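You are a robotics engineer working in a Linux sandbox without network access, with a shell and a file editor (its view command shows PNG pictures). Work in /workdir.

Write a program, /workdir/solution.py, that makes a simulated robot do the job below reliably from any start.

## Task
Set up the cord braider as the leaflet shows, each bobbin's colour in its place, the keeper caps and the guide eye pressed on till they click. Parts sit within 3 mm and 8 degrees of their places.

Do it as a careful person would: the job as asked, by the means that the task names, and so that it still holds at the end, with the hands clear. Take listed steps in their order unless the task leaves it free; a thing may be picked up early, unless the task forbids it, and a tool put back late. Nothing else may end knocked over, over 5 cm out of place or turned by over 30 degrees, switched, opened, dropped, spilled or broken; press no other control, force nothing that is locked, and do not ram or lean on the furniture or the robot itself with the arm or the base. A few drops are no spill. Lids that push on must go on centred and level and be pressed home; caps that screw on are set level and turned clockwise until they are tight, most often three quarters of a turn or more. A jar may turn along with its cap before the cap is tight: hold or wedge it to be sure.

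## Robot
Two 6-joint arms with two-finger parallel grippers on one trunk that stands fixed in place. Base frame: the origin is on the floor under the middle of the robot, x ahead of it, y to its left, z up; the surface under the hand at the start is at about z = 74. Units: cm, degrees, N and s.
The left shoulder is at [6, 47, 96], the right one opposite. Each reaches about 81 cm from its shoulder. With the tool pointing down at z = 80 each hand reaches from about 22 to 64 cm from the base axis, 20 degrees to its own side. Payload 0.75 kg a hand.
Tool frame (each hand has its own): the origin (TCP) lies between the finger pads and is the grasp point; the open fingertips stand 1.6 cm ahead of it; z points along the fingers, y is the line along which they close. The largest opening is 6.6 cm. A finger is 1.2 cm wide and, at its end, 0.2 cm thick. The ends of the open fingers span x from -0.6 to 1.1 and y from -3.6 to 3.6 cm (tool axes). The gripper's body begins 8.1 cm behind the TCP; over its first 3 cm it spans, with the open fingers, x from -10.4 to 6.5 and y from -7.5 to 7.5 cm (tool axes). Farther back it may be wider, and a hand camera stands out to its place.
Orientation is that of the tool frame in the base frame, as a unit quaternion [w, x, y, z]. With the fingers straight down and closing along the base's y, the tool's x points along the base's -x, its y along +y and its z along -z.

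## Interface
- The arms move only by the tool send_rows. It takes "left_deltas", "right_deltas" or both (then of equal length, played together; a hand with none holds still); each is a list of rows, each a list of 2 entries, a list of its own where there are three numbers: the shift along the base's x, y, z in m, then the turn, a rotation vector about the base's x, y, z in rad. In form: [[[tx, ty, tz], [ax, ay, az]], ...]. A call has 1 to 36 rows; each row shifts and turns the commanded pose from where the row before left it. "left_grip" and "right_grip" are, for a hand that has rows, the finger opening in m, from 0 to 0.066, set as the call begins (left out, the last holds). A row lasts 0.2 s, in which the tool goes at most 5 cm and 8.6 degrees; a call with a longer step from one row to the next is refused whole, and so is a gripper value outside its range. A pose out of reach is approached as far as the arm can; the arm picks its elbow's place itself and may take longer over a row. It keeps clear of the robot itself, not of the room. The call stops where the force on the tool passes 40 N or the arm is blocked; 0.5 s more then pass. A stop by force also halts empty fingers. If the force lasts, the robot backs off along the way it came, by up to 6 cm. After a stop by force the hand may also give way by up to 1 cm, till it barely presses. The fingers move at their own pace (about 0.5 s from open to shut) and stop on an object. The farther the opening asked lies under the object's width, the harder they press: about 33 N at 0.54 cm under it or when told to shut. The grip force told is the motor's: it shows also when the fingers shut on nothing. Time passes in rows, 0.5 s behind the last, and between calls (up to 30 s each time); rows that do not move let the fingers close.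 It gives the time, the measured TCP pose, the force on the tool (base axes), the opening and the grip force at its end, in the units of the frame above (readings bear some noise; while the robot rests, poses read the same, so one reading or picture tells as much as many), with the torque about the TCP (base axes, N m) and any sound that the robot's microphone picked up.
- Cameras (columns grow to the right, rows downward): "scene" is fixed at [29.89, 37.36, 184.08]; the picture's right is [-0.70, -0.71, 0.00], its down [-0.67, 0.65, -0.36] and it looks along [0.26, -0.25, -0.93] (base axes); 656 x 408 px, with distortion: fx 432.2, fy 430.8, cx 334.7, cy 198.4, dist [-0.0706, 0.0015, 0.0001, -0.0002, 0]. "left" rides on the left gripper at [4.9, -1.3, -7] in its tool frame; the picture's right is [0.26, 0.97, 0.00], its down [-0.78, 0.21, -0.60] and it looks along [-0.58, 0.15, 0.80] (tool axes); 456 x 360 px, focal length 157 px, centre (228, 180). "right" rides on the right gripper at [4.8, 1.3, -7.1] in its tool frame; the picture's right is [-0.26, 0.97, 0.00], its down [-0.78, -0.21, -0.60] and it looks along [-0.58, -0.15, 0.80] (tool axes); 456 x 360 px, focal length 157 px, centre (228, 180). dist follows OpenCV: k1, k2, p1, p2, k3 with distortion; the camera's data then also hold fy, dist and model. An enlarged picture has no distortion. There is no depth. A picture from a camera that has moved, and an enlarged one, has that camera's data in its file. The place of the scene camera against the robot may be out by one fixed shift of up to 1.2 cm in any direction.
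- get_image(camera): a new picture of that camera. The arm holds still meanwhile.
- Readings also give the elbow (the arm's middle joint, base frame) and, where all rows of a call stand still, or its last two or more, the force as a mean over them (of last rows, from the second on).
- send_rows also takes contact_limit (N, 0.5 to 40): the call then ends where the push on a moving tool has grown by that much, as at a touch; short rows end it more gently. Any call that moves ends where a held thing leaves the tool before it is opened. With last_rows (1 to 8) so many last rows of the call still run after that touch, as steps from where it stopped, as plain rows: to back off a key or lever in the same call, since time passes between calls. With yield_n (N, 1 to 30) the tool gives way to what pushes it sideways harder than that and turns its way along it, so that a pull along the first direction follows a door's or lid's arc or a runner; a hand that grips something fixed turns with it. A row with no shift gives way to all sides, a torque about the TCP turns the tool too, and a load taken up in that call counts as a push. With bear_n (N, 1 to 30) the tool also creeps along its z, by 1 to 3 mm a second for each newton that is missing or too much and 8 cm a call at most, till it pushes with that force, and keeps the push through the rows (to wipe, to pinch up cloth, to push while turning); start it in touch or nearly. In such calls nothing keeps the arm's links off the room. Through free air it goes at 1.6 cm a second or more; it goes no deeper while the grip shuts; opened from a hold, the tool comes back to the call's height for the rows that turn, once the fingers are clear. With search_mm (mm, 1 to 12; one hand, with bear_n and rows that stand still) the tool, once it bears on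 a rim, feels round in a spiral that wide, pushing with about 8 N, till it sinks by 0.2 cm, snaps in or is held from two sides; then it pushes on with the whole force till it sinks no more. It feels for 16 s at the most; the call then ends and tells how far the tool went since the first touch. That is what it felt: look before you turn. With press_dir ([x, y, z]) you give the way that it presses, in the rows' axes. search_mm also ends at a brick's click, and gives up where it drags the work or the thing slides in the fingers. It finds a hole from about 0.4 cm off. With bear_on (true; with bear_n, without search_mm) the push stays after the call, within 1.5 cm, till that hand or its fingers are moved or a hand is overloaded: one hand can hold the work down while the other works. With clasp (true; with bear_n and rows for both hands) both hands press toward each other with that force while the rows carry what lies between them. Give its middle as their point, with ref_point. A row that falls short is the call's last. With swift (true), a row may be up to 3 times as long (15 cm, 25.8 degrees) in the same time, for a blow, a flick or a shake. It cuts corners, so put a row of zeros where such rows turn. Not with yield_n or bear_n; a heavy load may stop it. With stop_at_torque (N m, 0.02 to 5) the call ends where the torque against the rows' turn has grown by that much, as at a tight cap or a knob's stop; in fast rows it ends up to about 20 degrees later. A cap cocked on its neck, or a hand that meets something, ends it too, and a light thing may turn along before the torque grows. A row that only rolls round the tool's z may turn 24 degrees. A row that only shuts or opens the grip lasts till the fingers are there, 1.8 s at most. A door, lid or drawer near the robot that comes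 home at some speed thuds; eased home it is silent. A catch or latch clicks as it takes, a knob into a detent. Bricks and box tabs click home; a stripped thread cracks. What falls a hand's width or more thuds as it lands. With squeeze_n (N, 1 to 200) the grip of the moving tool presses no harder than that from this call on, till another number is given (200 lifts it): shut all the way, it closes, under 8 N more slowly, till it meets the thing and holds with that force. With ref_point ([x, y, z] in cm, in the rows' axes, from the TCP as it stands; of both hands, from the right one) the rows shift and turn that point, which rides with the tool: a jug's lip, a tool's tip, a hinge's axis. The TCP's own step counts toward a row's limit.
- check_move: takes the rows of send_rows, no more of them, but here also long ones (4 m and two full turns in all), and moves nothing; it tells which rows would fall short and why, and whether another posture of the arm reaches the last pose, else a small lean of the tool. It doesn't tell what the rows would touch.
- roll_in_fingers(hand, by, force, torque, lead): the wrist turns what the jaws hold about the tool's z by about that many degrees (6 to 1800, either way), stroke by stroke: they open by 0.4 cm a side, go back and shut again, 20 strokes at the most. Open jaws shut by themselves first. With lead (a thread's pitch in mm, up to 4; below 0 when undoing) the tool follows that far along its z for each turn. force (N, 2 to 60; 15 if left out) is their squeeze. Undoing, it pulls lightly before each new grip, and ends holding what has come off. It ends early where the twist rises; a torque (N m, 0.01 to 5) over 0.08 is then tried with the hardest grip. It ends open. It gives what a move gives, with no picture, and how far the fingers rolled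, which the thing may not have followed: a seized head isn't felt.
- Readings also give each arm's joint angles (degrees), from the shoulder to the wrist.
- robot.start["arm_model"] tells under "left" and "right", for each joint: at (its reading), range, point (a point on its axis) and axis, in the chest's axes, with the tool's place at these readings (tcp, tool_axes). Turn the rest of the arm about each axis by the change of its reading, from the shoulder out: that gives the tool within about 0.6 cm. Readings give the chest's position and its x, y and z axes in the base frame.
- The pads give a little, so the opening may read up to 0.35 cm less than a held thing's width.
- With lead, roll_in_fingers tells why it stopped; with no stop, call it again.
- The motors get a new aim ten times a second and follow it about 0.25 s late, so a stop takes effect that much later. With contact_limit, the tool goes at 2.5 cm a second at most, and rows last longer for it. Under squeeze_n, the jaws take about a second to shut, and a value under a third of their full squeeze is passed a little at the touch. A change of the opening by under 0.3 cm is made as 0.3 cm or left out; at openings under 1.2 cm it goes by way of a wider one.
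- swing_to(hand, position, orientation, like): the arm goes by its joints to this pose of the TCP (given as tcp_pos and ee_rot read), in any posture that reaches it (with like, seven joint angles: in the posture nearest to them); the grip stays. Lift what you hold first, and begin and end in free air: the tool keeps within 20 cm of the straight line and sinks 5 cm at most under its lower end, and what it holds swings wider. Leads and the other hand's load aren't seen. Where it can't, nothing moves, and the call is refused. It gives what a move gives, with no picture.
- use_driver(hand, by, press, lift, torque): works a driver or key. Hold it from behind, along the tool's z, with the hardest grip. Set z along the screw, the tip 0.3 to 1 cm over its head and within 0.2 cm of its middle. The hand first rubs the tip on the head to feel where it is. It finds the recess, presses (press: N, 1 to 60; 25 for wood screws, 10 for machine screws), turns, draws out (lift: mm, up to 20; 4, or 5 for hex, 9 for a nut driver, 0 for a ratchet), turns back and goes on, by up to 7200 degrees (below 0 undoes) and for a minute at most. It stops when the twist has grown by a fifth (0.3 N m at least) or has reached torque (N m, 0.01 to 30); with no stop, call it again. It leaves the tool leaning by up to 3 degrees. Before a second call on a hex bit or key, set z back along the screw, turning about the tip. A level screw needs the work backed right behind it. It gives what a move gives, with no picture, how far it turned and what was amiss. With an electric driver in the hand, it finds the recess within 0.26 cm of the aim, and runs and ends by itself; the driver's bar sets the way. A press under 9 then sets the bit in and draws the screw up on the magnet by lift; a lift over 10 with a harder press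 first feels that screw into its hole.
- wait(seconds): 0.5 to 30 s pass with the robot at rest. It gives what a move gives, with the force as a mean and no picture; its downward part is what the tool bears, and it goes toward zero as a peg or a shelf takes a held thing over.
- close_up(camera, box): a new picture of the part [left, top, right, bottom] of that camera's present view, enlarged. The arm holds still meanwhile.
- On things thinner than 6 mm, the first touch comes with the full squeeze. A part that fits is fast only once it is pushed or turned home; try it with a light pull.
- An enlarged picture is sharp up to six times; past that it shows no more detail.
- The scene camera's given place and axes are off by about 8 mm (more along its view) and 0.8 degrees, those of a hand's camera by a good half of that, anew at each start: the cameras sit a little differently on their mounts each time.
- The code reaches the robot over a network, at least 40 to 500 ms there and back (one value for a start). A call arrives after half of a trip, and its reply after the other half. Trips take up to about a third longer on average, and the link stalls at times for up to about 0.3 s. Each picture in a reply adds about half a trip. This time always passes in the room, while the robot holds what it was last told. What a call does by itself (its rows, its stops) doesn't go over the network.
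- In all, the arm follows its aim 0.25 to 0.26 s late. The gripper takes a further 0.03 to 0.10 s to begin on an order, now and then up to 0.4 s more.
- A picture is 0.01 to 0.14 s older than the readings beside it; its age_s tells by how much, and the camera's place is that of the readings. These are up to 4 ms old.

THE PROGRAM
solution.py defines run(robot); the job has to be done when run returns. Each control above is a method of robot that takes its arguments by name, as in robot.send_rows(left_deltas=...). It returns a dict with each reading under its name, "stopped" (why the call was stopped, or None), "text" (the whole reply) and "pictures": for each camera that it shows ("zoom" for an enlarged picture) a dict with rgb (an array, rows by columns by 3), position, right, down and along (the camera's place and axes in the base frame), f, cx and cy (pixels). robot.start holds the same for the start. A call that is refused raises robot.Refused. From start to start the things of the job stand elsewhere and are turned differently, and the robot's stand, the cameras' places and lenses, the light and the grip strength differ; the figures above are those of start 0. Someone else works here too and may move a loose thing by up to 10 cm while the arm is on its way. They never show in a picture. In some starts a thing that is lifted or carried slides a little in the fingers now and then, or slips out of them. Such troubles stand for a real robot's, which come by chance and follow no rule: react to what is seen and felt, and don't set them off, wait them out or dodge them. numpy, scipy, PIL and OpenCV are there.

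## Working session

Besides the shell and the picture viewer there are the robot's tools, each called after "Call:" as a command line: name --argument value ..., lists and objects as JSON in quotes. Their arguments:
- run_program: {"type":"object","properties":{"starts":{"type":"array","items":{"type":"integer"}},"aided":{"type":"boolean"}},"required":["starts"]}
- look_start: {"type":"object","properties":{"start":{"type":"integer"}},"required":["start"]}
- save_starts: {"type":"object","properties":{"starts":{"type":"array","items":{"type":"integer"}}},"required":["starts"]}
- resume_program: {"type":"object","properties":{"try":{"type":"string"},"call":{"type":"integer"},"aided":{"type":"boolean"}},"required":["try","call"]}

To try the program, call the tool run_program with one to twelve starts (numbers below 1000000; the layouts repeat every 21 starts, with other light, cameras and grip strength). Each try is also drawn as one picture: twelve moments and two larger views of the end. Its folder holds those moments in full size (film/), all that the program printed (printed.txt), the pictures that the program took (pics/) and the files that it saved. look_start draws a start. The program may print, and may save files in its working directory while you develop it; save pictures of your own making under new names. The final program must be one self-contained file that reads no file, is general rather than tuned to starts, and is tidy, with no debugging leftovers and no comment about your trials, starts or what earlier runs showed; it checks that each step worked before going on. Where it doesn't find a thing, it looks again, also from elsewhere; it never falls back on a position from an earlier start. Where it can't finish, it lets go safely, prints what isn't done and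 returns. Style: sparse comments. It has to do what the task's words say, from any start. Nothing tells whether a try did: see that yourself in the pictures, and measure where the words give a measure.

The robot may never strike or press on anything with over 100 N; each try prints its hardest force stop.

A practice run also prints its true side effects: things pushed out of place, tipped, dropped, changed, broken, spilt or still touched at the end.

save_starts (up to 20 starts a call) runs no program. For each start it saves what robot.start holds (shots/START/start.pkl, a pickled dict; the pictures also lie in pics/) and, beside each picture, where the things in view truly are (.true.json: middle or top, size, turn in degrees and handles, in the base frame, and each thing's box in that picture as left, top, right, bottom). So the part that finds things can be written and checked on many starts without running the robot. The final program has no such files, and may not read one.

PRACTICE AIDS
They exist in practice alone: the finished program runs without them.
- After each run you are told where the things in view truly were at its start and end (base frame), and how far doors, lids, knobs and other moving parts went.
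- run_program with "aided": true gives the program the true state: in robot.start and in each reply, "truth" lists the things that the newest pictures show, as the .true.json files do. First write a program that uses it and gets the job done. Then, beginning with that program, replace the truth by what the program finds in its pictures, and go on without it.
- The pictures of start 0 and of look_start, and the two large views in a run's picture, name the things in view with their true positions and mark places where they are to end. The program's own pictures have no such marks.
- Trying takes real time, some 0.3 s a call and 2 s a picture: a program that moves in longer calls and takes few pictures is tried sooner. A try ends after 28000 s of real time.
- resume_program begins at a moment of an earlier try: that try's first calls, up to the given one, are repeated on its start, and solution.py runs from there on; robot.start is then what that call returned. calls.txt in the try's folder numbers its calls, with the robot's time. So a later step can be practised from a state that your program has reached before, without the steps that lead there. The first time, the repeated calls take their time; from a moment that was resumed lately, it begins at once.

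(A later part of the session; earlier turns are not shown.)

```bash
cd /workdir; cat src/f_arm.py src/g_find.py src/g_scene.py
```

```text
# ---------------------------------------------------------------- arm control

DEAD_BAND = np.array([0.32, 0.85, -0.5, 0.18, 0.15, 0.35]) * DEG
JOINT_LOW = np.array([-120, -60, 29, -150, 14, -165]) * DEG
JOINT_HIGH = np.array([120, 66, 158, 150, 118, 165]) * DEG
# Calibration state: shoulder shift, joint offsets, camera mount, and joint errors that fade with travel.
SHOULDER, ZERO, MOUNT, LOCAL = slice(0, 3), slice(3, 9), slice(9, 15), slice(15, 21)
LOCAL_SPREAD = np.array([0.12, 0.2, 0.25, 0.3, 0.4, 0.3]) * DEG
CALIBRATION_SPREAD = np.r_[[0.9] * 3, np.array([1.5, 2, 2.5, 3, 3.5, 3]) * DEG, [0.4] * 3, [0.4 * DEG] * 3, LOCAL_SPREAD]
FIT_FLOOR = np.diag(np.r_[[0.015] * 3, [0.05 * DEG] * 3] ** 2)


class Trouble(Exception):
    """A step did not go as planned."""


class Lost(Trouble):
    """The held part left the fingers."""


def lever(r):
    """Takes a small motion about one point to the same motion about a point r away."""
    A = np.eye(6)
    A[:3, 3:] = np.cross(np.eye(3), r).T
    return A


class Arm:
    """One arm. Joint angles are as read; poses are true ones, by a calibration learnt from its camera."""

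    def __init__(self, robot, name):
        self.robot, self.name = robot, name
        self.side = 1 if name == "left" else -1
        model = robot.start["arm_model"][name]
        self.shoulder = np.add(robot.start["chest position"], model["point"][1])
        self.x, self.P = np.zeros(21), np.diag(CALIBRATION_SPREAD ** 2)
        self.q = None
        self.read(robot.start)
        self.aim, self.lead = self.q.copy(), np.zeros(6)
        picture = robot.start["pictures"][name]
        self.given_mount = inv(forward(self.shoulder, self.q)) @ camera_pose(picture)
        self.lens = View(picture)
        self.held, self.hold, self.clicks = None, None, 0

    def read(self, reply):
        name = self.name
        q = np.radians(reply[name + "_joint angles"])[[0, 1, 3, 4, 5, 6]] * np.array([1, 0, 0, 1, 0, 1]).choose(
            [1, -self.side])
        w, *xyz = reply[name + "_ee_rot"]
        T, J = forward(self.shoulder, q), jacobian(q)
        weight = 1 / np.r_[[0.01] * 3, [0.001] * 3]
        miss = offset(pose(reply[name + "_tcp_pos"], Rotation.from_quat([*xyz, w]).as_matrix()), T)
        A = J * weight[:, None]
        q = q + np.linalg.solve(A.T @ A + np.eye(6) / 0.0006 ** 2, A.T @ (miss * weight))
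        if self.q is not None:
            fade = np.ones(21)
            fade[LOCAL] = np.exp(-norm(q - self.q) / 1.2 - 0.01)
            self.x *= fade
            self.P = self.P * np.outer(fade, fade) + np.diag((1 - fade ** 2) * CALIBRATION_SPREAD ** 2)
        self.q, self.gap, self.time = q, reply[name + "_finger_gap"], reply["time_s"]
        self.force = np.array(reply.get(name + "_mean force", reply[name + "_contact_force"]))

    def chain(self, q=None):
        return self.shoulder + self.x[SHOULDER], (self.q if q is None else q) + self.x[ZERO] + self.x[LOCAL]

    def tool(self, q=None):
        return forward(*self.chain(q))

    def mount(self):
        return nudged(self.given_mount, self.x[MOUNT])

    def camera(self):
        return self.tool() @ self.mount()

    def joints(self, T):
        return inverse(self.shoulder + self.x[SHOULDER], T) - self.x[ZERO] - self.x[LOCAL]

    def reaches(self, T, spare=0.0):
        q = self.joints(T)
        return np.all((q >= JOINT_LOW + spare) & (q <= JOINT_HIGH - spare), axis=-1)

    def sensitivity(self, point):
        """How the calibration moves a point that rides with the camera."""
        T, J = self.tool(), jacobian(self.chain()[1])
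        H = np.zeros((6, 21))
        H[:3, SHOULDER] = np.eye(3)
        H[:, ZERO] = H[:, LOCAL] = lever(point - T[:3, 3]) @ J
        H[:, MOUNT] = lever(point - self.camera()[:3, 3]) @ np.kron(np.eye(2), T[:3, :3])
        return H

    def learn(self, H, fit, expected, floor=FIT_FLOOR):
        """Kalman update from a thing seen at fit.T that is known to be at expected; H moves its seen pose."""
        soften = np.linalg.inv(np.eye(6) + fit.info @ floor)
        info, drive = soften @ fit.info, soften @ (fit.info @ offset(expected, fit.T) - fit.pull)
        gain = self.P @ H.T @ np.linalg.inv(np.eye(6) + info @ H @ self.P @ H.T)
        self.x = self.x + gain @ drive
        self.P = self.P - gain @ info @ H @ self.P

    def send(self, path, gap=None, **options):
        """Runs one row for each set of joint angles in path."""
        for first in range(0, len(path), 36):
            part = path[first:first + 36]
            poses = forward(self.shoulder, np.array([self.aim, *part]))
            steps = [offset(b, a) for a, b in zip(poses, poses[1:])]
            call = {self.name + "_deltas": [[(d[:3] / 100).tolist(), d[3:].round(9).tolist()] for d in steps]}
            if gap is not None:
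                call[self.name + "_grip"] = float(np.clip(gap, 0, OPEN)) / 100
            reply = self.robot.send_rows(**call, **options)
            self.read(reply)
            self.aim = np.array(part[-1])
            self.clicks += len(re.findall("click|snap", reply["text"]))
            extra = [l for l in reply["text"].split("\n") if not l.startswith(("left_", "right_", "chest", "time")) and "allow a turn" not in l]
            if extra:
                note("  TEXT", extra)
            if reply["stopped"] or "out of reach" in reply["text"]:
                self.aim = self.q.copy()
                raise Trouble(reply["stopped"] or "the %s hand fell short" % self.name)

    def ramp(self, goal, speed=4.0, start=None):
        start = self.aim if start is None else start
        a, b = (forward(self.shoulder, q) for q in (start, goal))
        n = max(norm(offset(b, a)[:3]) / speed, np.abs(goal - start).max() / (1.6 * speed * DEG), 1)
        for n in range(int(np.ceil(n)), 400):
            path = [start + (goal - start) * k / n for k in range(n + 1)]
            poses = forward(self.shoulder, np.array(path))
            steps = np.array([offset(b, a) for a, b in zip(poses, poses[1:])])
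            if norm(steps[:, :3]).max() < 1.15 * speed and norm(steps[:, 3:]).max() < 8 * DEG:
                break
        return path[1:]

    def line(self, T, speed=1.5, start=None):
        start = self.tool(self.aim if start is None else start)
        d = offset(T, start)
        n = int(np.ceil(max(norm(d[:3]) / speed, norm(d[3:]) / (3 * DEG), 1)))
        path = [self.joints(nudged(start, d * k / n)) for k in range(1, n + 1)]
        if not np.isfinite(path).all() or np.abs(np.diff([self.aim, *path], axis=0)).max() > 25 * DEG:
            raise Trouble("no straight way for the %s hand" % self.name)
        return path

    def settle(self, path, gap=None):
        """Runs the path, then works the joints' friction loose with a dying wiggle."""
        wiggle = [path[-1] + (-1) ** k * a * DEAD_BAND for k, a in enumerate(np.linspace(2.2, 0.3, 8))]
        self.send([*path, *wiggle, path[-1]], gap)
        self.aim, self.lead = self.q.copy(), np.zeros(6)

    def go(self, T, within=0.1):
        """Goes straight to T and corrects till the readings are within that distance of it."""
        self.settle(self.line(T))
        for _ in range(5):
            miss = offset(T, self.tool())
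            note("    go", miss / SCALE)
            if norm(miss[:3]) < within and norm(miss[3:]) < 0.8 * DEG + 0.1 * within:
                break
            self.creep(T)

    def creep(self, T, learn=0.7):
        """Eases toward T, leading each joint by as much as it has been lagging."""
        goal, band = self.joints(T), np.abs(DEAD_BAND)
        way = np.clip((goal - self.q) / (0.12 * DEG), -1, 1)
        lag = self.lead + learn * (self.aim - self.q - self.lead)
        self.lead = lag + way * np.maximum(0.7 * band - lag * np.sign(way), 0)
        self.follow(T)

    def follow(self, T, speed=0.5):
        path = self.line(T, speed, self.aim - self.lead)
        self.send([q + self.lead for q in path + path[-1:] * 2])

    def grip(self, gap):
        self.send([self.aim] * 3, gap)

    def blockers(self):
        held = [(self.held.shape, inv(self.mount()) @ self.hold)] if self.held else []
        return [(fingers(self.gap), inv(self.mount()))] + held

    def view(self, points=None, margin=0.0):
        """A picture from the hand's camera, enlarged on the given points."""
        self.lens.T = self.camera()
        if points is None:
            picture = self.robot.get_image(camera=self.name)["pictures"][self.name]
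        else:
            picture = enlarge(self.robot, self.name, self.lens, points, margin)
        return View(picture, self.camera(), self.blockers())


def enlarge(robot, name, lens, points, margin):
    points = np.reshape(points, (-1, 3))
    u = np.clip(lens.project(points), 0, lens.size)
    pad = margin * lens.f[0] / max(lens.local(points)[:, 2].min(), 3)
    scale = np.clip(((np.ptp(u, axis=0) + 2 * pad) / lens.size).max(), 1 / 6, 1)
    half = lens.size * scale / 2
    middle = np.clip((u.min(0) + u.max(0)) / 2, half, lens.size - half)
    box = np.round(np.r_[middle - half, middle + half]).astype(int).tolist()
    return robot.close_up(camera=name, box=box)["pictures"]["zoom"]


# ---------------------------------------------------------------- finding things

CELL = 0.2


def level_grid(x0, x1, y0, y1, z, step):
    x, y = np.meshgrid(np.arange(x0, x1, step), np.arange(y0, y1, step), indexing="ij")
    return np.stack([x, y, np.full_like(x, z)], -1)


def occluders(view, thing, things):
    line = np.linspace(view.T[:3, 3], thing.T[:3, 3], 60)
    size = norm(thing.box() - thing.T[:3, 3]).max()
    return [(t.shape, t.T) for t in things if t is not thing and t.distance(line).min() < size + 1]


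def likeness(view, thing, things):
    """The shares of the thing's visible spots that have its own tints and the table's, and the share that is visible."""
    kind, X = thing.kind, apply(thing.T, thing.kind.spots)
    seen = view.tints(X[None])[0]
    weights = kind.weights * view.shows(X, occluders(view, thing, things)) * (seen > 0)
    total = max(weights.sum(), 1e-6)
    return weights @ (seen & kind.paints > 0) / total, weights @ (seen == BROWN) / total, total / kind.weights.sum()


def seeds(view, tint, things):
    """Yields the pixels at the hearts of patches of the tint that none of the things explains, the widest first."""
    cells = level_grid(19, 84, -70, 70, TABLE, CELL)
    seen, u = view.tints(cells), view.project(cells)
    mask = (seen & tint > 0).astype(np.uint8)
    if tint & GREY:
        mask[sample(view.cover([(things[0].shape, things[0].T)], 4), u) > 0] = 0
    mask = cv2.morphologyEx(mask, cv2.MORPH_CLOSE, cv2.getStructuringElement(cv2.MORPH_ELLIPSE, (5, 5)))
    tried, counted = np.zeros_like(mask), None
    for _ in range(14):
        if counted != len(things):
            counted = len(things)
            mask[sample(view.cover([(t.shape, t.T) for t in things[1:]], 3), u) > 0] = 0
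            width = cv2.distanceTransform(np.pad(mask, 1), cv2.DIST_L2, 5)[1:-1, 1:-1] * CELL
        heart = np.unravel_index(np.argmax(width * (tried == 0)), mask.shape)
        if width[heart] < 0.55 or tried[heart]:
            return
        cv2.circle(tried, (int(heart[1]), int(heart[0])), int((1.5 * width[heart] + 1) / CELL), 1, -1)
        if width[heart] < (8 if tint == WOOD else 3.6):
            yield u[heart]


def supports(view, u, things):
    """The heights of the table and of the flat tops on which something that shows at pixel u may lie."""
    levels = {TABLE}
    for thing in things:
        for centre, half, _ in thing.shape.bodies if thing.kind is None or thing.kind.grasps is None else []:
            top = apply(thing.T, centre + half[2] * EZ)[2]
            at = apply(inv(thing.T), view.on_level(u, top + 0.9))
            if half[:2].min() > 2 and np.all(np.abs(at - centre)[:2] < half[:2] + 0.5):
                levels.add(top)
    return levels


def identify(view, kind, tint, u, things):
    """The pose in which a thing of the kind best explains what shows round pixel u, if any does."""
    guesses = []
    for rest, level in itertools.product(kind.rests, supports(view, u, things) if kind.grasps is not None else [TABLE]):
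        yaws = [0] if kind.turned and abs(rest[2, 2]) > 0.99 else np.arange(0, 360, 8) * DEG
        found = []
        for T in [raised(turn(yaw * EZ) @ rest, level) for yaw in yaws]:
            spots = apply(T, kind.spots)
            anchors = spots[kind.paints & tint > 0]
            shifts = view.on_level(u, anchors[:, 2:]) - anchors
            seen = view.tints(spots + shifts[:, None])
            score = np.where(seen & kind.paints, 1, 0.35 * (seen != BROWN)) @ kind.weights / kind.weights.sum()
            found.append((score.max(), pose(shifts[score.argmax()]) @ T))
        guesses += sorted(found, key=lambda g: -g[0])[:3]
    best, most, top = None, 0, max(score for score, _ in guesses)
    for T in [T for score, T in guesses if score > max(top - 0.2, 0.5)]:
        thing, scale = part(kind, T), view.f[0] / norm(view.local(T[:3, 3]))
        reach = int((1.2 + 0.04 * norm(np.ptp(thing.box(), axis=0))) * scale)
        near = view.crop(thing.box(), 2 * reach + 12)
        sigma = spread(np.eye(4), [1, 1, 0.1, 1, 1, 8])
        fit = locate(kind.shape, T, near, sigma, reach, occluders(view, thing, things), tries=2)
        thing.T = fit.T
        own, _, visible = likeness(view, thing, things)
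        apart = min(t.distance(apply(fit.T, kind.spots)).min() for t in things) > -0.35
        LOGS.append((kind.name, fit.T[:3, 3], fit.T[2, 2], fit.share, fit.count, own, visible, apart))
        evidence = (fit.share - 0.5) * fit.count * own
        if apart and visible > 0.35 and own > 0.5 and fit.share > 0.62 and evidence > max(most, 10):
            best, most = fit.T, evidence
    return best


def missing(things):
    return [kind for kind, count in COUNTS.items() if sum(t.kind is kind for t in things) < count]


def find_missing(view, things):
    """Adds what the view shows of the missing things. The base is the first of the things."""
    for kind, tint, pieces in SOUGHT:
        hearts = seeds(view, tint, things)
        while set(pieces) <= set(missing(things)) and (u := next(hearts, None)) is not None:
            T = identify(view, kind, tint, u, things)
            if T is not None:
                things += [part(piece, T, sunk) for piece, sunk in pieces.items()]


def find_leaflet(view, base):
    """The leaflet's pose, by the line on which the large white sheet behind the base meets the table."""
    cells = level_grid(base[0, 3] + 11, 92, -60, 70, TABLE, 0.4)
    white = cv2.morphologyEx((view.tints(cells) & (WHITE | GREY) > 0).astype(np.uint8), cv2.MORPH_OPEN, np.ones((3, 3)))
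    count, labels, stats, _ = cv2.connectedComponentsWithStats(white)
    if count < 2:
        return None
    sheet = labels == 1 + stats[1:, cv2.CC_STAT_AREA].argmax()
    front = cells[sheet.argmax(0), np.arange(sheet.shape[1])][sheet.any(0)]
    lines = [(turn(a * DEG * EZ), front @ rot(a * DEG * EZ)) for a in np.arange(-20, 21, 0.5)]
    T, edge = max(((T, X[np.abs(X[:, 0] - x) < 0.5]) for T, X in lines for x in X[::8, 0]), key=lambda line: len(line[1]))
    return T @ pose((edge.min(0) + edge.max(0)) / 2, rot(25 * DEG * EY)) if len(edge) > 50 else None

LOGS = []
# ---------------------------------------------------------------- the fixed camera

def base_guess(view):
    """The pose of the base at which its four dark rings show best."""
    step = 0.25
    X = level_grid(20, 80, -50, 50, DECK, step)
    tone = sample(view.tone.mean(-1), view.project(X))
    dark = np.clip(cv2.GaussianBlur(tone, (0, 0), 2.5) - tone, 0, 0.12)
    r = norm(np.mgrid[-16:17, -16:17].T) * step
    ring = np.exp(-((r - 3.15) / 0.25) ** 2) - 0.5 * np.exp(-((r - 3.15) / 0.5) ** 2)
    rings = cv2.filter2D(dark, -1, ring.astype(np.float32))
    found = []
    for a in np.arange(-45, 45, 3) * DEG:
        spokes = np.round([rot((a + k * np.pi / 2) * EZ)[:2, 0] * 4.4 / step for k in range(4)]).astype(int)
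        score = sum(np.roll(rings, tuple(s), (0, 1)) for s in spokes)
        found.append((score.max(), a, X.reshape(-1, 3)[score.argmax()]))
    _, a, at = max(found, key=lambda f: f[0])
    return pose(at, rot(a * EZ))


class Scene:
    """The fixed camera. The world's frame is the one in which it sees the deck level and at its known height."""

    def __init__(self, robot):
        self.robot = robot
        self.lens = View(robot.start["pictures"]["scene"])

    def view(self, points=None, margin=0.0):
        if points is None:
            return View(self.robot.get_image(camera="scene")["pictures"]["scene"], self.lens.T)
        return View(enlarge(self.robot, "scene", self.lens, points, margin), self.lens.T)

    def find_base(self):
        guess = base_guess(self.view())
        view = self.view(apply(guess, [(x, y, 0) for x in (-9, 9) for y in (-18, 11)]), 1.5)
        sigma = [1.5, 1.5, 1.2, DEG, DEG, 5 * DEG]
        fit = locate(BASE, guess, view, sigma, 20)
        fit = refine(BASE, fit.T, [view], sigma, 4, prior=guess)
        if fit.share < 0.5:
            raise Trouble("the base does not show")
        eye = self.lens.T[:3, 3]
        level = pose(eye, swing(fit.T[:3, 2], EZ)) @ pose(-eye)
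        level[2, 3] += DECK - (level @ fit.T)[2, 3]
        self.lens.T = level @ self.lens.T
        return level @ fit.T

    def survey(self):
        """One large picture, pieced together from enlarged ones."""
        width, height = self.lens.size
        spots = self.lens.project(level_grid(18, 80, -66, 62, TABLE, 3).reshape(-1, 3))
        size = (3.3 * self.lens.size).astype(int)
        whole = dict(f=3 * self.lens.f[0], cx=size[0] / 2, cy=size[1] / 2)
        n = (np.stack(np.meshgrid(*map(np.arange, size)), -1) + 0.5 - size / 2) / whole["f"]
        rays = apply(self.lens.T, 100 * np.dstack([n, np.ones(size[::-1])]))
        views = [self.view()]
        for left, top in itertools.product(np.arange(3) * width / 3, np.arange(3) * height / 3):
            box = np.clip(np.round([left - 7, top - 6, left + width / 3 + 7, top + height / 3 + 6]), 0, [width, height] * 2)
            if np.all((spots > box[:2]) & (spots < box[2:]), axis=1).any():
                picture = self.robot.close_up(camera="scene", box=box.astype(int).tolist())["pictures"]["zoom"]
                views.append(View(picture, self.lens.T))
        rgb = None
        for view in views:
            u = view.project(rays)
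            piece, inside = sample(view.rgb, u), view.inside(u, 1)
            if rgb is None:
                rgb = piece * inside[..., None]
            else:
                inside &= rgb.any(-1)
                rgb[inside] = piece[inside] * np.median((rgb[inside][::16] + 1) / (piece[inside][::16] + 1), axis=0)
        return View(dict(whole, rgb=rgb), self.lens.T)
```

```bash
cd /workdir; cat src/h_plan.py ex/i_job_old.py
```

```text
# ---------------------------------------------------------------- grasps and room

def clearance(X, slack, things, limit=3.0):
    """How near each set of points X[i], each point with its own slack, comes to the table or to a thing."""
    best = np.minimum((X[..., 2] + slack).min(1) - TABLE, limit)
    boxes = [t.box() for t in things]
    i, j = np.nonzero(X[..., 2] + slack < max(b[:, 2].max() for b in boxes) + limit)
    X, slack = X[i, j], slack[j]
    columns = X.T.copy()
    for thing, box in zip(things, boxes):
        lo, hi = box.min(0) - limit, box.max(0) + limit
        near = np.flatnonzero((columns[1] > lo[1]) & (columns[1] < hi[1]) & (columns[2] < hi[2] - slack))
        near = near[(columns[0, near] > lo[0]) & (columns[0, near] < hi[0])]
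        np.minimum.at(best, i[near], thing.shape.distance(apply(inv(thing.T), X[near])) + slack[near])
    return best


def room(arm, q, gap, things, loaded=False):
    """The clearance of the hand and forearm at each set of joint angles; the fingertips need less of it."""
    T, points = arm.tool(q), hand_points(gap)
    slack = np.interp(points[:, 2], [-7, 0], [0, 0.9])
    if loaded:
        points = np.vstack([points, apply(arm.hold, arm.held.kind.points)])
        slack = np.r_[slack, np.full(len(arm.held.kind.points), 0.3)]
    wrist, bend = T[:, :3, 3] - HAND * T[:, :3, 2], elbow(*arm.chain(q))
    forearm = np.linspace(wrist, bend, 8, axis=1)
    return clearance(np.concatenate([apply(T, points), forearm], 1), np.r_[slack, [-3.0] * 8], things)


def posture_cost(q):
    over = np.maximum(np.stack([42 - q[:, 2] / DEG, 28 - q[:, 4] / DEG, np.abs(q[:, 3]) / DEG - 35,
                                np.abs(q[:, 5]) / DEG - 45], 1), 0)
    return np.square(over / [9, 12, 60, 100]).sum(1)


def grasp_costs(arm, thing, things):
    """For each family of grasps, the least cost of taking or leaving the thing as it lies, and the grasp that has it."""
    kind = thing.kind
    T = thing.T @ kind.grasps
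    high = raised(T, thing.sunk + 2.5)
    k = np.flatnonzero(arm.reaches(T) & arm.reaches(high) & (np.abs(T[:, 2, 1]) < 0.36))
    k = k[apply(T[k], BODY_POINTS[::7])[..., 2].min(1) > TABLE]
    cost = np.full(len(T), np.inf)
    if len(k):
        q = arm.joints(T[k])
        clear = np.minimum(room(arm, q, kind.opening, things + [thing]), room(arm, arm.joints(high[k]), kind.opening, things))
        lean = np.arccos(np.clip(-T[k, 2, 2], -1, 1)) / DEG
        cost[k] = (kind.cost[k] + posture_cost(q) + (lean / (22 if thing.sunk else 30)) ** 2 + (T[k, 2, 1] / 0.15) ** 2
                   + 12 * np.maximum(1.2 - clear, 0) ** 2 + 0.3 * (3 - clear) + np.where(clear < 0, np.inf, 0))
    order = np.lexsort((cost, kind.family))
    best = order[np.unique(kind.family[order], return_index=True)[1]]
    return cost[best], best


def within_reach(arm, T):
    """Joint angles for the tool poses, each drawn toward the shoulder as far as is needed."""
    d = T[..., :3, 3] - HAND * T[..., :3, 2] - arm.chain()[0]
    excess = np.maximum(norm(d[..., :2]) - np.sqrt(np.maximum(59 ** 2 - d[..., 2] ** 2, 0)), 0)
    return np.clip(arm.joints(pose(-unit(d * [1, 1, 0]) * excess[..., None]) @ T), JOINT_LOW, JOINT_HIGH)


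def free_way(arm, goal, things):
    """Corner points, in joint angles, of a short and high way to the goal: a lazily checked road map."""
    ends, loaded, rng = np.array([arm.aim, goal]), arm.held is not None, np.random.default_rng(0)
    tools, at_ends = arm.tool(ends), room(arm, ends, arm.gap, things, loaded)
    hang = apply(arm.hold, arm.held.kind.points)[:, 2].max() if loaded else 1.6

    def lack(q):
        away = norm(arm.tool(q)[:, None, :3, 3] - tools[:, :3, 3])
        return np.minimum((at_ends - 0.25 + 0.1 * away).min(1), 2.5) - room(arm, q, arm.gap, things, loaded)

    poses, lacks = [raised(T, h) for T in tools for h in (3, 6, 10, 14, 19, 25)], {}
    for extra, allowed in ((0, 0), (40, 0), (60, 0.3), (0, 0.9)):
        poses += [nudged(raised(tools[i % 2], rng.uniform(3, 26)), rng.normal(0, [5, 7, 1, 0.2, 0.2, 0.4])) for i in range(extra)]
        nodes = np.vstack([ends, np.nan_to_num(within_reach(arm, np.array(poses)))])
        tips, usable = arm.tool(nodes)[:, :3, 3], lack(nodes) <= allowed
        low = np.maximum(89 + hang - tips[:, 2], 0)
        steps = np.abs(nodes - nodes[:, None]) @ [45, 45, 35, 15, 15, 8]
        cost = (3 + 0.3 * steps + norm((tips - tips[:, None])[..., :2]) * (1 + 0.25 * (low + low[:, None])))
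        cost *= usable & usable[:, None]
        while True:
            before, way = dijkstra(cost, indices=1, return_predecessors=True)[1], [0]
            if before[0] < 0:
                break
            while way[-1] != 1:
                way.append(before[way[-1]])
            for i, j in zip(way, way[1:]):
                if (i, j) not in lacks:
                    lacks[i, j] = lacks[j, i] = lack(np.linspace(nodes[i], nodes[j], int(steps[i, j] / 1.5) + 2)).max()
                if lacks[i, j] > allowed:
                    cost[i, j] = cost[j, i] = 0
                    break
            else:
                return nodes[way[1:]]
    raise Trouble("no free way for the %s hand" % arm.name)


def plan_route(arms, thing, goal, things, stopovers):
    """The cheapest series of moves (arm, grasp to take, resting place, grasp to leave) that brings thing to goal."""
    def costs(place):
        return [grasp_costs(arm, place, things) for arm in arms]

    def move(a, b):
        total = np.array([here[0] + there[0] for here, there in zip(tables[a], tables[b])])
        i, family = np.unravel_index(total.argmin(), total.shape)
        return total.min() + 5, [(arms[i], tables[a][i][1][family], places[b], tables[b][i][1][family])]

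    places, tables = [thing, goal], [costs(thing), costs(goal)]
    routes = [move(0, 1)]
    if routes[0][0] > 12 + sum(min(c.min() for c, _ in table) for table in tables):
        places += stopovers()
        tables += [costs(place) for place in places[2:]]
        for count in (1, 2):
            for via in itertools.permutations(range(2, len(places)), count):
                moves = [move(a, b) for a, b in zip((0, *via), (*via, 1))]
                routes.append((sum(m[0] for m in moves), sum((m[1] for m in moves), [])))
    return min(routes, key=lambda r: r[0])


# ---------------------------------------------------------------- skills

SCALE = np.r_[1, 1, 1, DEG, DEG, DEG]


def note(*a):
    print(*a, file=open("notes.txt", "a"))


def spread(T, sigma):
    """The covariance, in world axes, of errors of these sizes (cm and degrees) along and about the axes of T."""
    A = np.kron(np.eye(2), T[:3, :3]) * (sigma * SCALE)
    return A @ A.T


class Job:
    def __init__(self, robot):
        self.robot = robot
        self.arms = [Arm(robot, "left"), Arm(robot, "right")]
        self.scene = Scene(robot)
        self.things, self.base = [], None

    def other(self, arm):
        return self.arms[arm is self.arms[0]]

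    def around(self, arm, *without):
        """What the arm has to keep clear of."""
        other = self.other(arm)
        T, bend = other.tool(), elbow(*other.chain())
        forearm = pose(bend, swing(EZ, T[:3, 3] - HAND * T[:3, 2] - bend))
        things = self.things + [Thing(HAND_SHAPE, T), Thing(FOREARM, forearm), self.stand(arm)]
        things += [Thing(other.held.shape, T @ other.hold)] if other.held else []
        return [t for t in things if t not in without and t is not arm.held and t is not other.held]

    def stand(self, arm):
        return Thing(STAND, pose(arm.x[SHOULDER]))

    def occluders(self, view, thing):
        eye, at = view.T[:3, 3], thing.T[:3, 3]
        line = np.linspace(eye, at, 8)
        return [(t.shape, t.T) for t in self.things if t is not thing and all(t is not a.held for a in self.arms)
                and t.shape.distance(apply(inv(t.T), line)).min() < norm(np.ptp(thing.box(), axis=0)) / 2 + 1]

    def travel(self, arm, T, gap=None, settle=True):
        goal = arm.joints(T)
        if not np.isfinite(goal).all():
            raise Trouble("a pose is out of the %s arm's reach" % arm.name)
        path = [arm.aim]
        for corner in free_way(arm, goal, self.around(arm)):
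            path += arm.ramp(corner, start=path[-1]) + [corner]
        (arm.settle if settle else arm.send)(path[1:], gap)

    def park(self, arm):
        T = pose((25, 62 * arm.side, 105), hand_axes(0.6 * arm.side, 0))
        if norm(offset(T, arm.tool())[:3]) > 4:
            self.travel(arm, T, settle=False)

    def vantages(self, arm, target, distances, clear=2.5):
        """Joint angles at which the hand's camera looks at the target from one of the distances."""
        azimuth, lean, far = (g.ravel() for g in np.meshgrid(np.arange(0, 360, 10) * DEG, np.arange(-10, 50, 6) * DEG, distances))
        R, M = hand_axes(azimuth, lean), arm.mount()
        T = pose(target - (R @ M[:3, 2]) * far[:, None] - R @ M[:3, 3], R)
        q = arm.joints(T[arm.reaches(T, 4 * DEG)])
        q = q[posture_cost(q) < 2.5]
        return q[room(arm, q, OPEN, self.around(arm)) > clear] if len(q) else q

    def sight_fingers(self, arm):
        T = arm.tool()
        view = arm.view(apply(T, [(x, y, z) for x, z in ((0, 1.6), (1, -1)) for y in (-3.6, 3.6)]), 0.5)
        view.blockers, shape = [], fingers(arm.gap)
        shape.hulls = []
        guesses = [pose(d * view.T[:3, 2]) @ T for d in np.arange(-7, 8) * 0.15]
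        fit = locate(shape, guesses, view, spread(T, [0.4] * 3 + [0.3] * 3), 35)
        if fit.share > 0.7:
            H = np.zeros((6, 21))
            H[:, MOUNT] = arm.sensitivity(fit.T[:3, 3])[:, MOUNT]
            arm.learn(H, fit, T)
        note(" fingers %.2f" % fit.share)
        return fit.share > 0.7

    def sight_base(self, arm, view=None):
        """Corrects the arm's calibration from a picture of the base."""
        B, H = self.base.T, arm.sensitivity(self.base.T[:3, 3])
        doubt = H @ arm.P @ H.T
        error = np.sqrt(np.diag(doubt)[:3].max())
        view = view or arm.view(apply(B, [(x, y, 0) for x in (-9, 9) for y in (-17, 11)]), 1 + error)
        reach = int(np.clip(3 * error * view.f[0] / norm(view.local(B[:3, 3])), 9, 70))
        fit = locate(BASE, B, view, 2 * doubt + 100 * FIT_FLOOR, reach, self.occluders(view, self.base), True)
        good = fit.share > 0.55 and fit.count > 60
        note(" base %.2f %d" % (fit.share, fit.count), offset(fit.T, B) / SCALE)
        if good:
            arm.learn(arm.sensitivity(fit.T[:3, 3]), fit, B)
        return good

    def calibrate(self, arm):
        used, seen, fingers_seen = [], 0, False
        for distances in ((34, 38), (26, 30, 34), (22, 26, 30), (22, 26, 30), (30, 38), (30, 38)):
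            q = self.vantages(arm, self.base.T[:3, 3], distances)
            q = q[arm.tool(q)[:, 2, 3] > (90 if seen else 95)]
            if len(q) == 0:
                continue
            novelty = np.min([norm((q - u) * [2, 2, 2, 1, 1, 0.5]) for u in used], 0) if used else 0
            used.append(q[np.argmax(novelty - 0.3 * posture_cost(q))])
            self.travel(arm, arm.tool(used[-1]))
            fingers_seen = fingers_seen or self.sight_fingers(arm)
            seen += self.sight_base(arm)
            if seen >= 3 and fingers_seen:
                return
        if not seen:
            raise Trouble("the %s hand's camera does not find the base" % arm.name)

    def sight(self, arm, thing, doubt):
        """Finds the thing, within doubt of where it is believed to be, with the hand's camera."""
        view = arm.view(thing.box(), doubt + 0.5)
        ray = thing.T[:3, 3] - view.T[:3, 3]
        ahead = unit(ray * [1, 1, 0])
        guesses = [pose(d * ahead) @ thing.T for d in np.arange(-int(doubt), int(doubt) + 1)]
        reach = int(max(doubt * view.f[0] / norm(ray), 10))
        sigma = spread(np.eye(4), [doubt, doubt, 0.4, 1, 1, 5])
        fit = locate(thing.shape, guesses, view, sigma, reach, self.occluders(view, thing))
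        note(" sight #%d %.2f %d" % (len(DEBUG), fit.share, fit.count), offset(fit.T, thing.T) / SCALE)
        DEBUG.append((view, [(thing.shape, fit.T)]))
        return fit

    def sight_held(self, arm, observer=None):
        """Finds how the part sits in the fingers."""
        thing, T = arm.held, arm.tool()
        views = [arm.view(apply(T @ arm.hold, thing.shape.bounds()), 0.6)]
        views[0].blockers.pop()
        sigma = spread(T, [0.3, 0.1, 0.3, 2, 5, 2])
        fit = locate(thing.shape, T @ arm.hold, views[0], sigma, 16)
        if observer:
            views.append(observer.view(np.vstack([apply(fit.T, thing.shape.bounds()), self.base.box()]), 0))
            self.sight_base(observer, views[1])
            views[1].T = observer.camera()
            views[1].blockers.append((fingers(arm.gap), inv(views[1].T) @ T))
            others = self.occluders(views[1], Thing(thing.shape, fit.T))
            fit = refine(thing.shape, fit.T, views, sigma + spread(T, [0.2] * 3 + [0] * 3), 12, others)
        hold = inv(T) @ fit.T
        note(" held #%d %.2f %d" % (len(DEBUG), fit.share, fit.count), offset(hold, arm.hold) / SCALE, "gap", arm.gap)
        DEBUG.extend((v, [(thing.shape, fit.T)]) for v in views)
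        if fit.share > 0.5:
            arm.hold = hold

    def observe(self, observer, arm, place):
        """Brings the free hand to where its camera sees the foot of the held part from the side."""
        target = place.T[:3, 3] + 6 * EZ
        q = self.vantages(observer, target, (20, 24, 28, 33, 38), 4 - 1.1)
        if len(q) == 0:
            return None
        eyes = (observer.tool(q) @ observer.mount())[:, :3, 3]
        ray = unit(target - eyes)
        cost = posture_cost(q) + norm(target - eyes) / 8 + 3 * np.abs(ray @ place.T[:3, 0]) + 8 * (ray[:, 2] + 0.45) ** 2
        self.travel(observer, observer.tool(q[cost.argmin()]), settle=False)
        return observer

    def pick(self, arm, thing, k):
        kind, grasp = thing.kind, thing.kind.grasps[k]
        self.park(self.other(arm))
        arm.grip(kind.opening)
        self.travel(arm, arm.tool(within_reach(arm, raised(thing.T @ grasp, 6))))
        for doubt, height, within in ((2.0, 1.5, 0.5), (0.5, 0, 0.14)):
            fit = self.sight(arm, thing, doubt)
            if fit.share < 0.5:
                raise Trouble("the %s is not where it was" % kind.name)
            thing.T = fit.T
            arm.go(raised(thing.T @ grasp, height), within)
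        note(" at grasp", offset(arm.tool(), thing.T @ grasp) / SCALE)
        arm.hold = inv(arm.tool()) @ thing.T
        arm.hold[1, 3] = inv(grasp)[1, 3]
        arm.grip(0)
        note(" gap", arm.gap, kind.width[k])
        arm.held = thing
        arm.creep(raised(arm.tool(), thing.sunk + 2.5))
        self.sight_held(arm)

    def aligned(self, arm, place, grasp):
        """The tool pose that puts the held part, as it sits in the fingers, at the place."""
        if not place.kind.turned:
            return place.T @ inv(arm.hold)
        R = (place.T @ grasp)[:3, :3]
        R = swing(R @ arm.hold[:3, 2], place.T[:3, 2]) @ R
        return pose(place.T[:3, 3] - R @ arm.hold[:3, 3], R)


    def put(self, arm, place, k):
        thing, grasp = arm.held, place.kind.grasps[k]
        self.travel(arm, raised(self.aligned(arm, place, grasp), place.sunk + 2.3))
        observer = self.observe(self.other(arm), arm, place) if thing.kind is ARCH else None

        def state(tag):
            d = offset(arm.tool() @ arm.hold, place.T)
            note("  ", tag, d[:3], "tilt %.1f" % (tilt(arm.tool() @ arm.hold) / DEG), "aim", offset(arm.tool(arm.aim), arm.tool())[:3], "F", arm.force, "gap", arm.gap)
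            return d

        for attempt in range(4):
            for _ in range(2):
                if place.sunk:
                    self.sight_base(arm)
                if thing.kind is EYE and place.sunk:
                    arch = next(t for t in self.things if t.kind is ARCH)
                    fit = self.sight(arm, arch, 0.5)
                    place.T = fit.T @ pose((0, 0, 12.9))
                self.sight_held(arm, observer)
                goal = self.aligned(arm, place, grasp)
                miss = offset(raised(goal, place.sunk + 2.0), arm.tool())
                arm.settle(arm.line(raised(goal, place.sunk + 2.0)))
                if norm(miss[:2]) < 0.5 and norm(miss[3:]) < 2 * DEG:
                    break
            for height in (1.1, 0.45):
                arm.creep(raised(goal, place.sunk + height))
                state("creep")
            arm.creep(raised(goal, max(place.sunk - 0.9, -0.4)), 0.5)
            if state("enter")[2] < place.sunk - 0.3 or not place.sunk:
                break
            arm.settle(arm.line(raised(goal, place.sunk + 2.0)))
        else:
            raise Trouble("the %s does not go in" % thing.kind.name)
        arm.follow(raised(goal, -0.5))
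        state("home")
        if thing.kind in (CAP, EYE) and place.sunk:
            PRESS(self, arm, goal, state)
        arm.follow(raised(goal, 0.3))
        state("relaxed")
        thing.T, thing.sunk, arm.held = place.T, place.sunk, None
        arm.grip(thing.kind.opening)
        arm.settle(arm.line(raised(arm.tool(), min(place.sunk + 2.5, 4))))
        fit = self.sight(arm, thing, 0.5)
        if not place.sunk:
            thing.T = fit.T

    def spare_places(self, thing, goal, free):
        """Where the part can be left for a new grasp."""
        kind = thing.kind
        if kind is CARRIER:
            return [g for g in free if g is not goal]
        if kind is CRANK:
            return [part(CRANK, goal.T @ turn(k * np.pi / 2 * EZ), sunk=goal.sunk) for k in (1, 2, 3)]
        if kind is ARCH:
            return [part(ARCH, goal.T @ turn(np.pi * EZ), sunk=goal.sunk)][:0]
        X = level_grid(26, 45, -30, 31, TABLE, 1.5).reshape(-1, 3)
        clear = np.min([t.shape.distance(apply(inv(t.T), X + 0.8 * EZ)) for t in self.things if t is not thing], 0)
        far = np.array([norm(X[:, :2] - a.shoulder[:2]) for a in self.arms]).max(0)
        cost = np.maximum(far, 57) - 3 * np.minimum(clear, 8) + np.where(clear < 3.5, np.inf, 0)
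        places = []
        while len(places) < 3 and np.isfinite(cost.min()):
            places.append(part(kind, pose(X[cost.argmin()])))
            cost[norm(X - X[cost.argmin()]) < 7] = np.inf
        return places

    def route(self, thing, goal, free):
        things = [t for t in self.things if t is not thing] + [self.stand(self.arms[0])]
        goals = [goal] + [part(ARCH, goal.T @ turn(np.pi * EZ), sunk=goal.sunk)] * (thing.kind is ARCH)
        return min((plan_route(self.arms, thing, g, things, lambda: self.spare_places(thing, goal, free)) for g in goals),
                   key=lambda r: r[0])

    def move(self, thing, route):
        for arm, take, place, leave in route:
            note(arm.name, thing.kind.name, thing.T[:3, 3], "->", place.T[:3, 3], "lean %.0f" % np.degrees(np.arccos(-thing.kind.grasps[take][2, 2])), "t", arm.time)
            self.pick(arm, thing, take)
            self.put(arm, place, leave)

    def steps(self):
        B = self.base.T
        far_first = sorted(HOLES, key=lambda h: -norm(apply(B, (*h, 0)) - self.arms[0].shoulder))
        return [[part(CARRIER, B @ pose((*h, -1.6)), sunk=1.6) for h in far_first],
                [part(BOBBIN, B @ pose((*h, 1.6)), c, 6.3) for h, c in zip(HOLES, ("blue", "red", "red", "gold"))],
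                [part(CAP, B @ pose((*h, 6.8)), sunk=1.1) for h in HOLES],
                [part(ARCH, B @ pose((0, 0, 0.1), rot(-np.pi / 2 * EZ)), sunk=3.0)],
                [part(EYE, B @ pose((0, 0, 13.0)), sunk=0.8)],
                [part(CRANK, B @ pose((0, -16.4, -0.5), rot(np.pi * EZ)), sunk=2.05)]]
```

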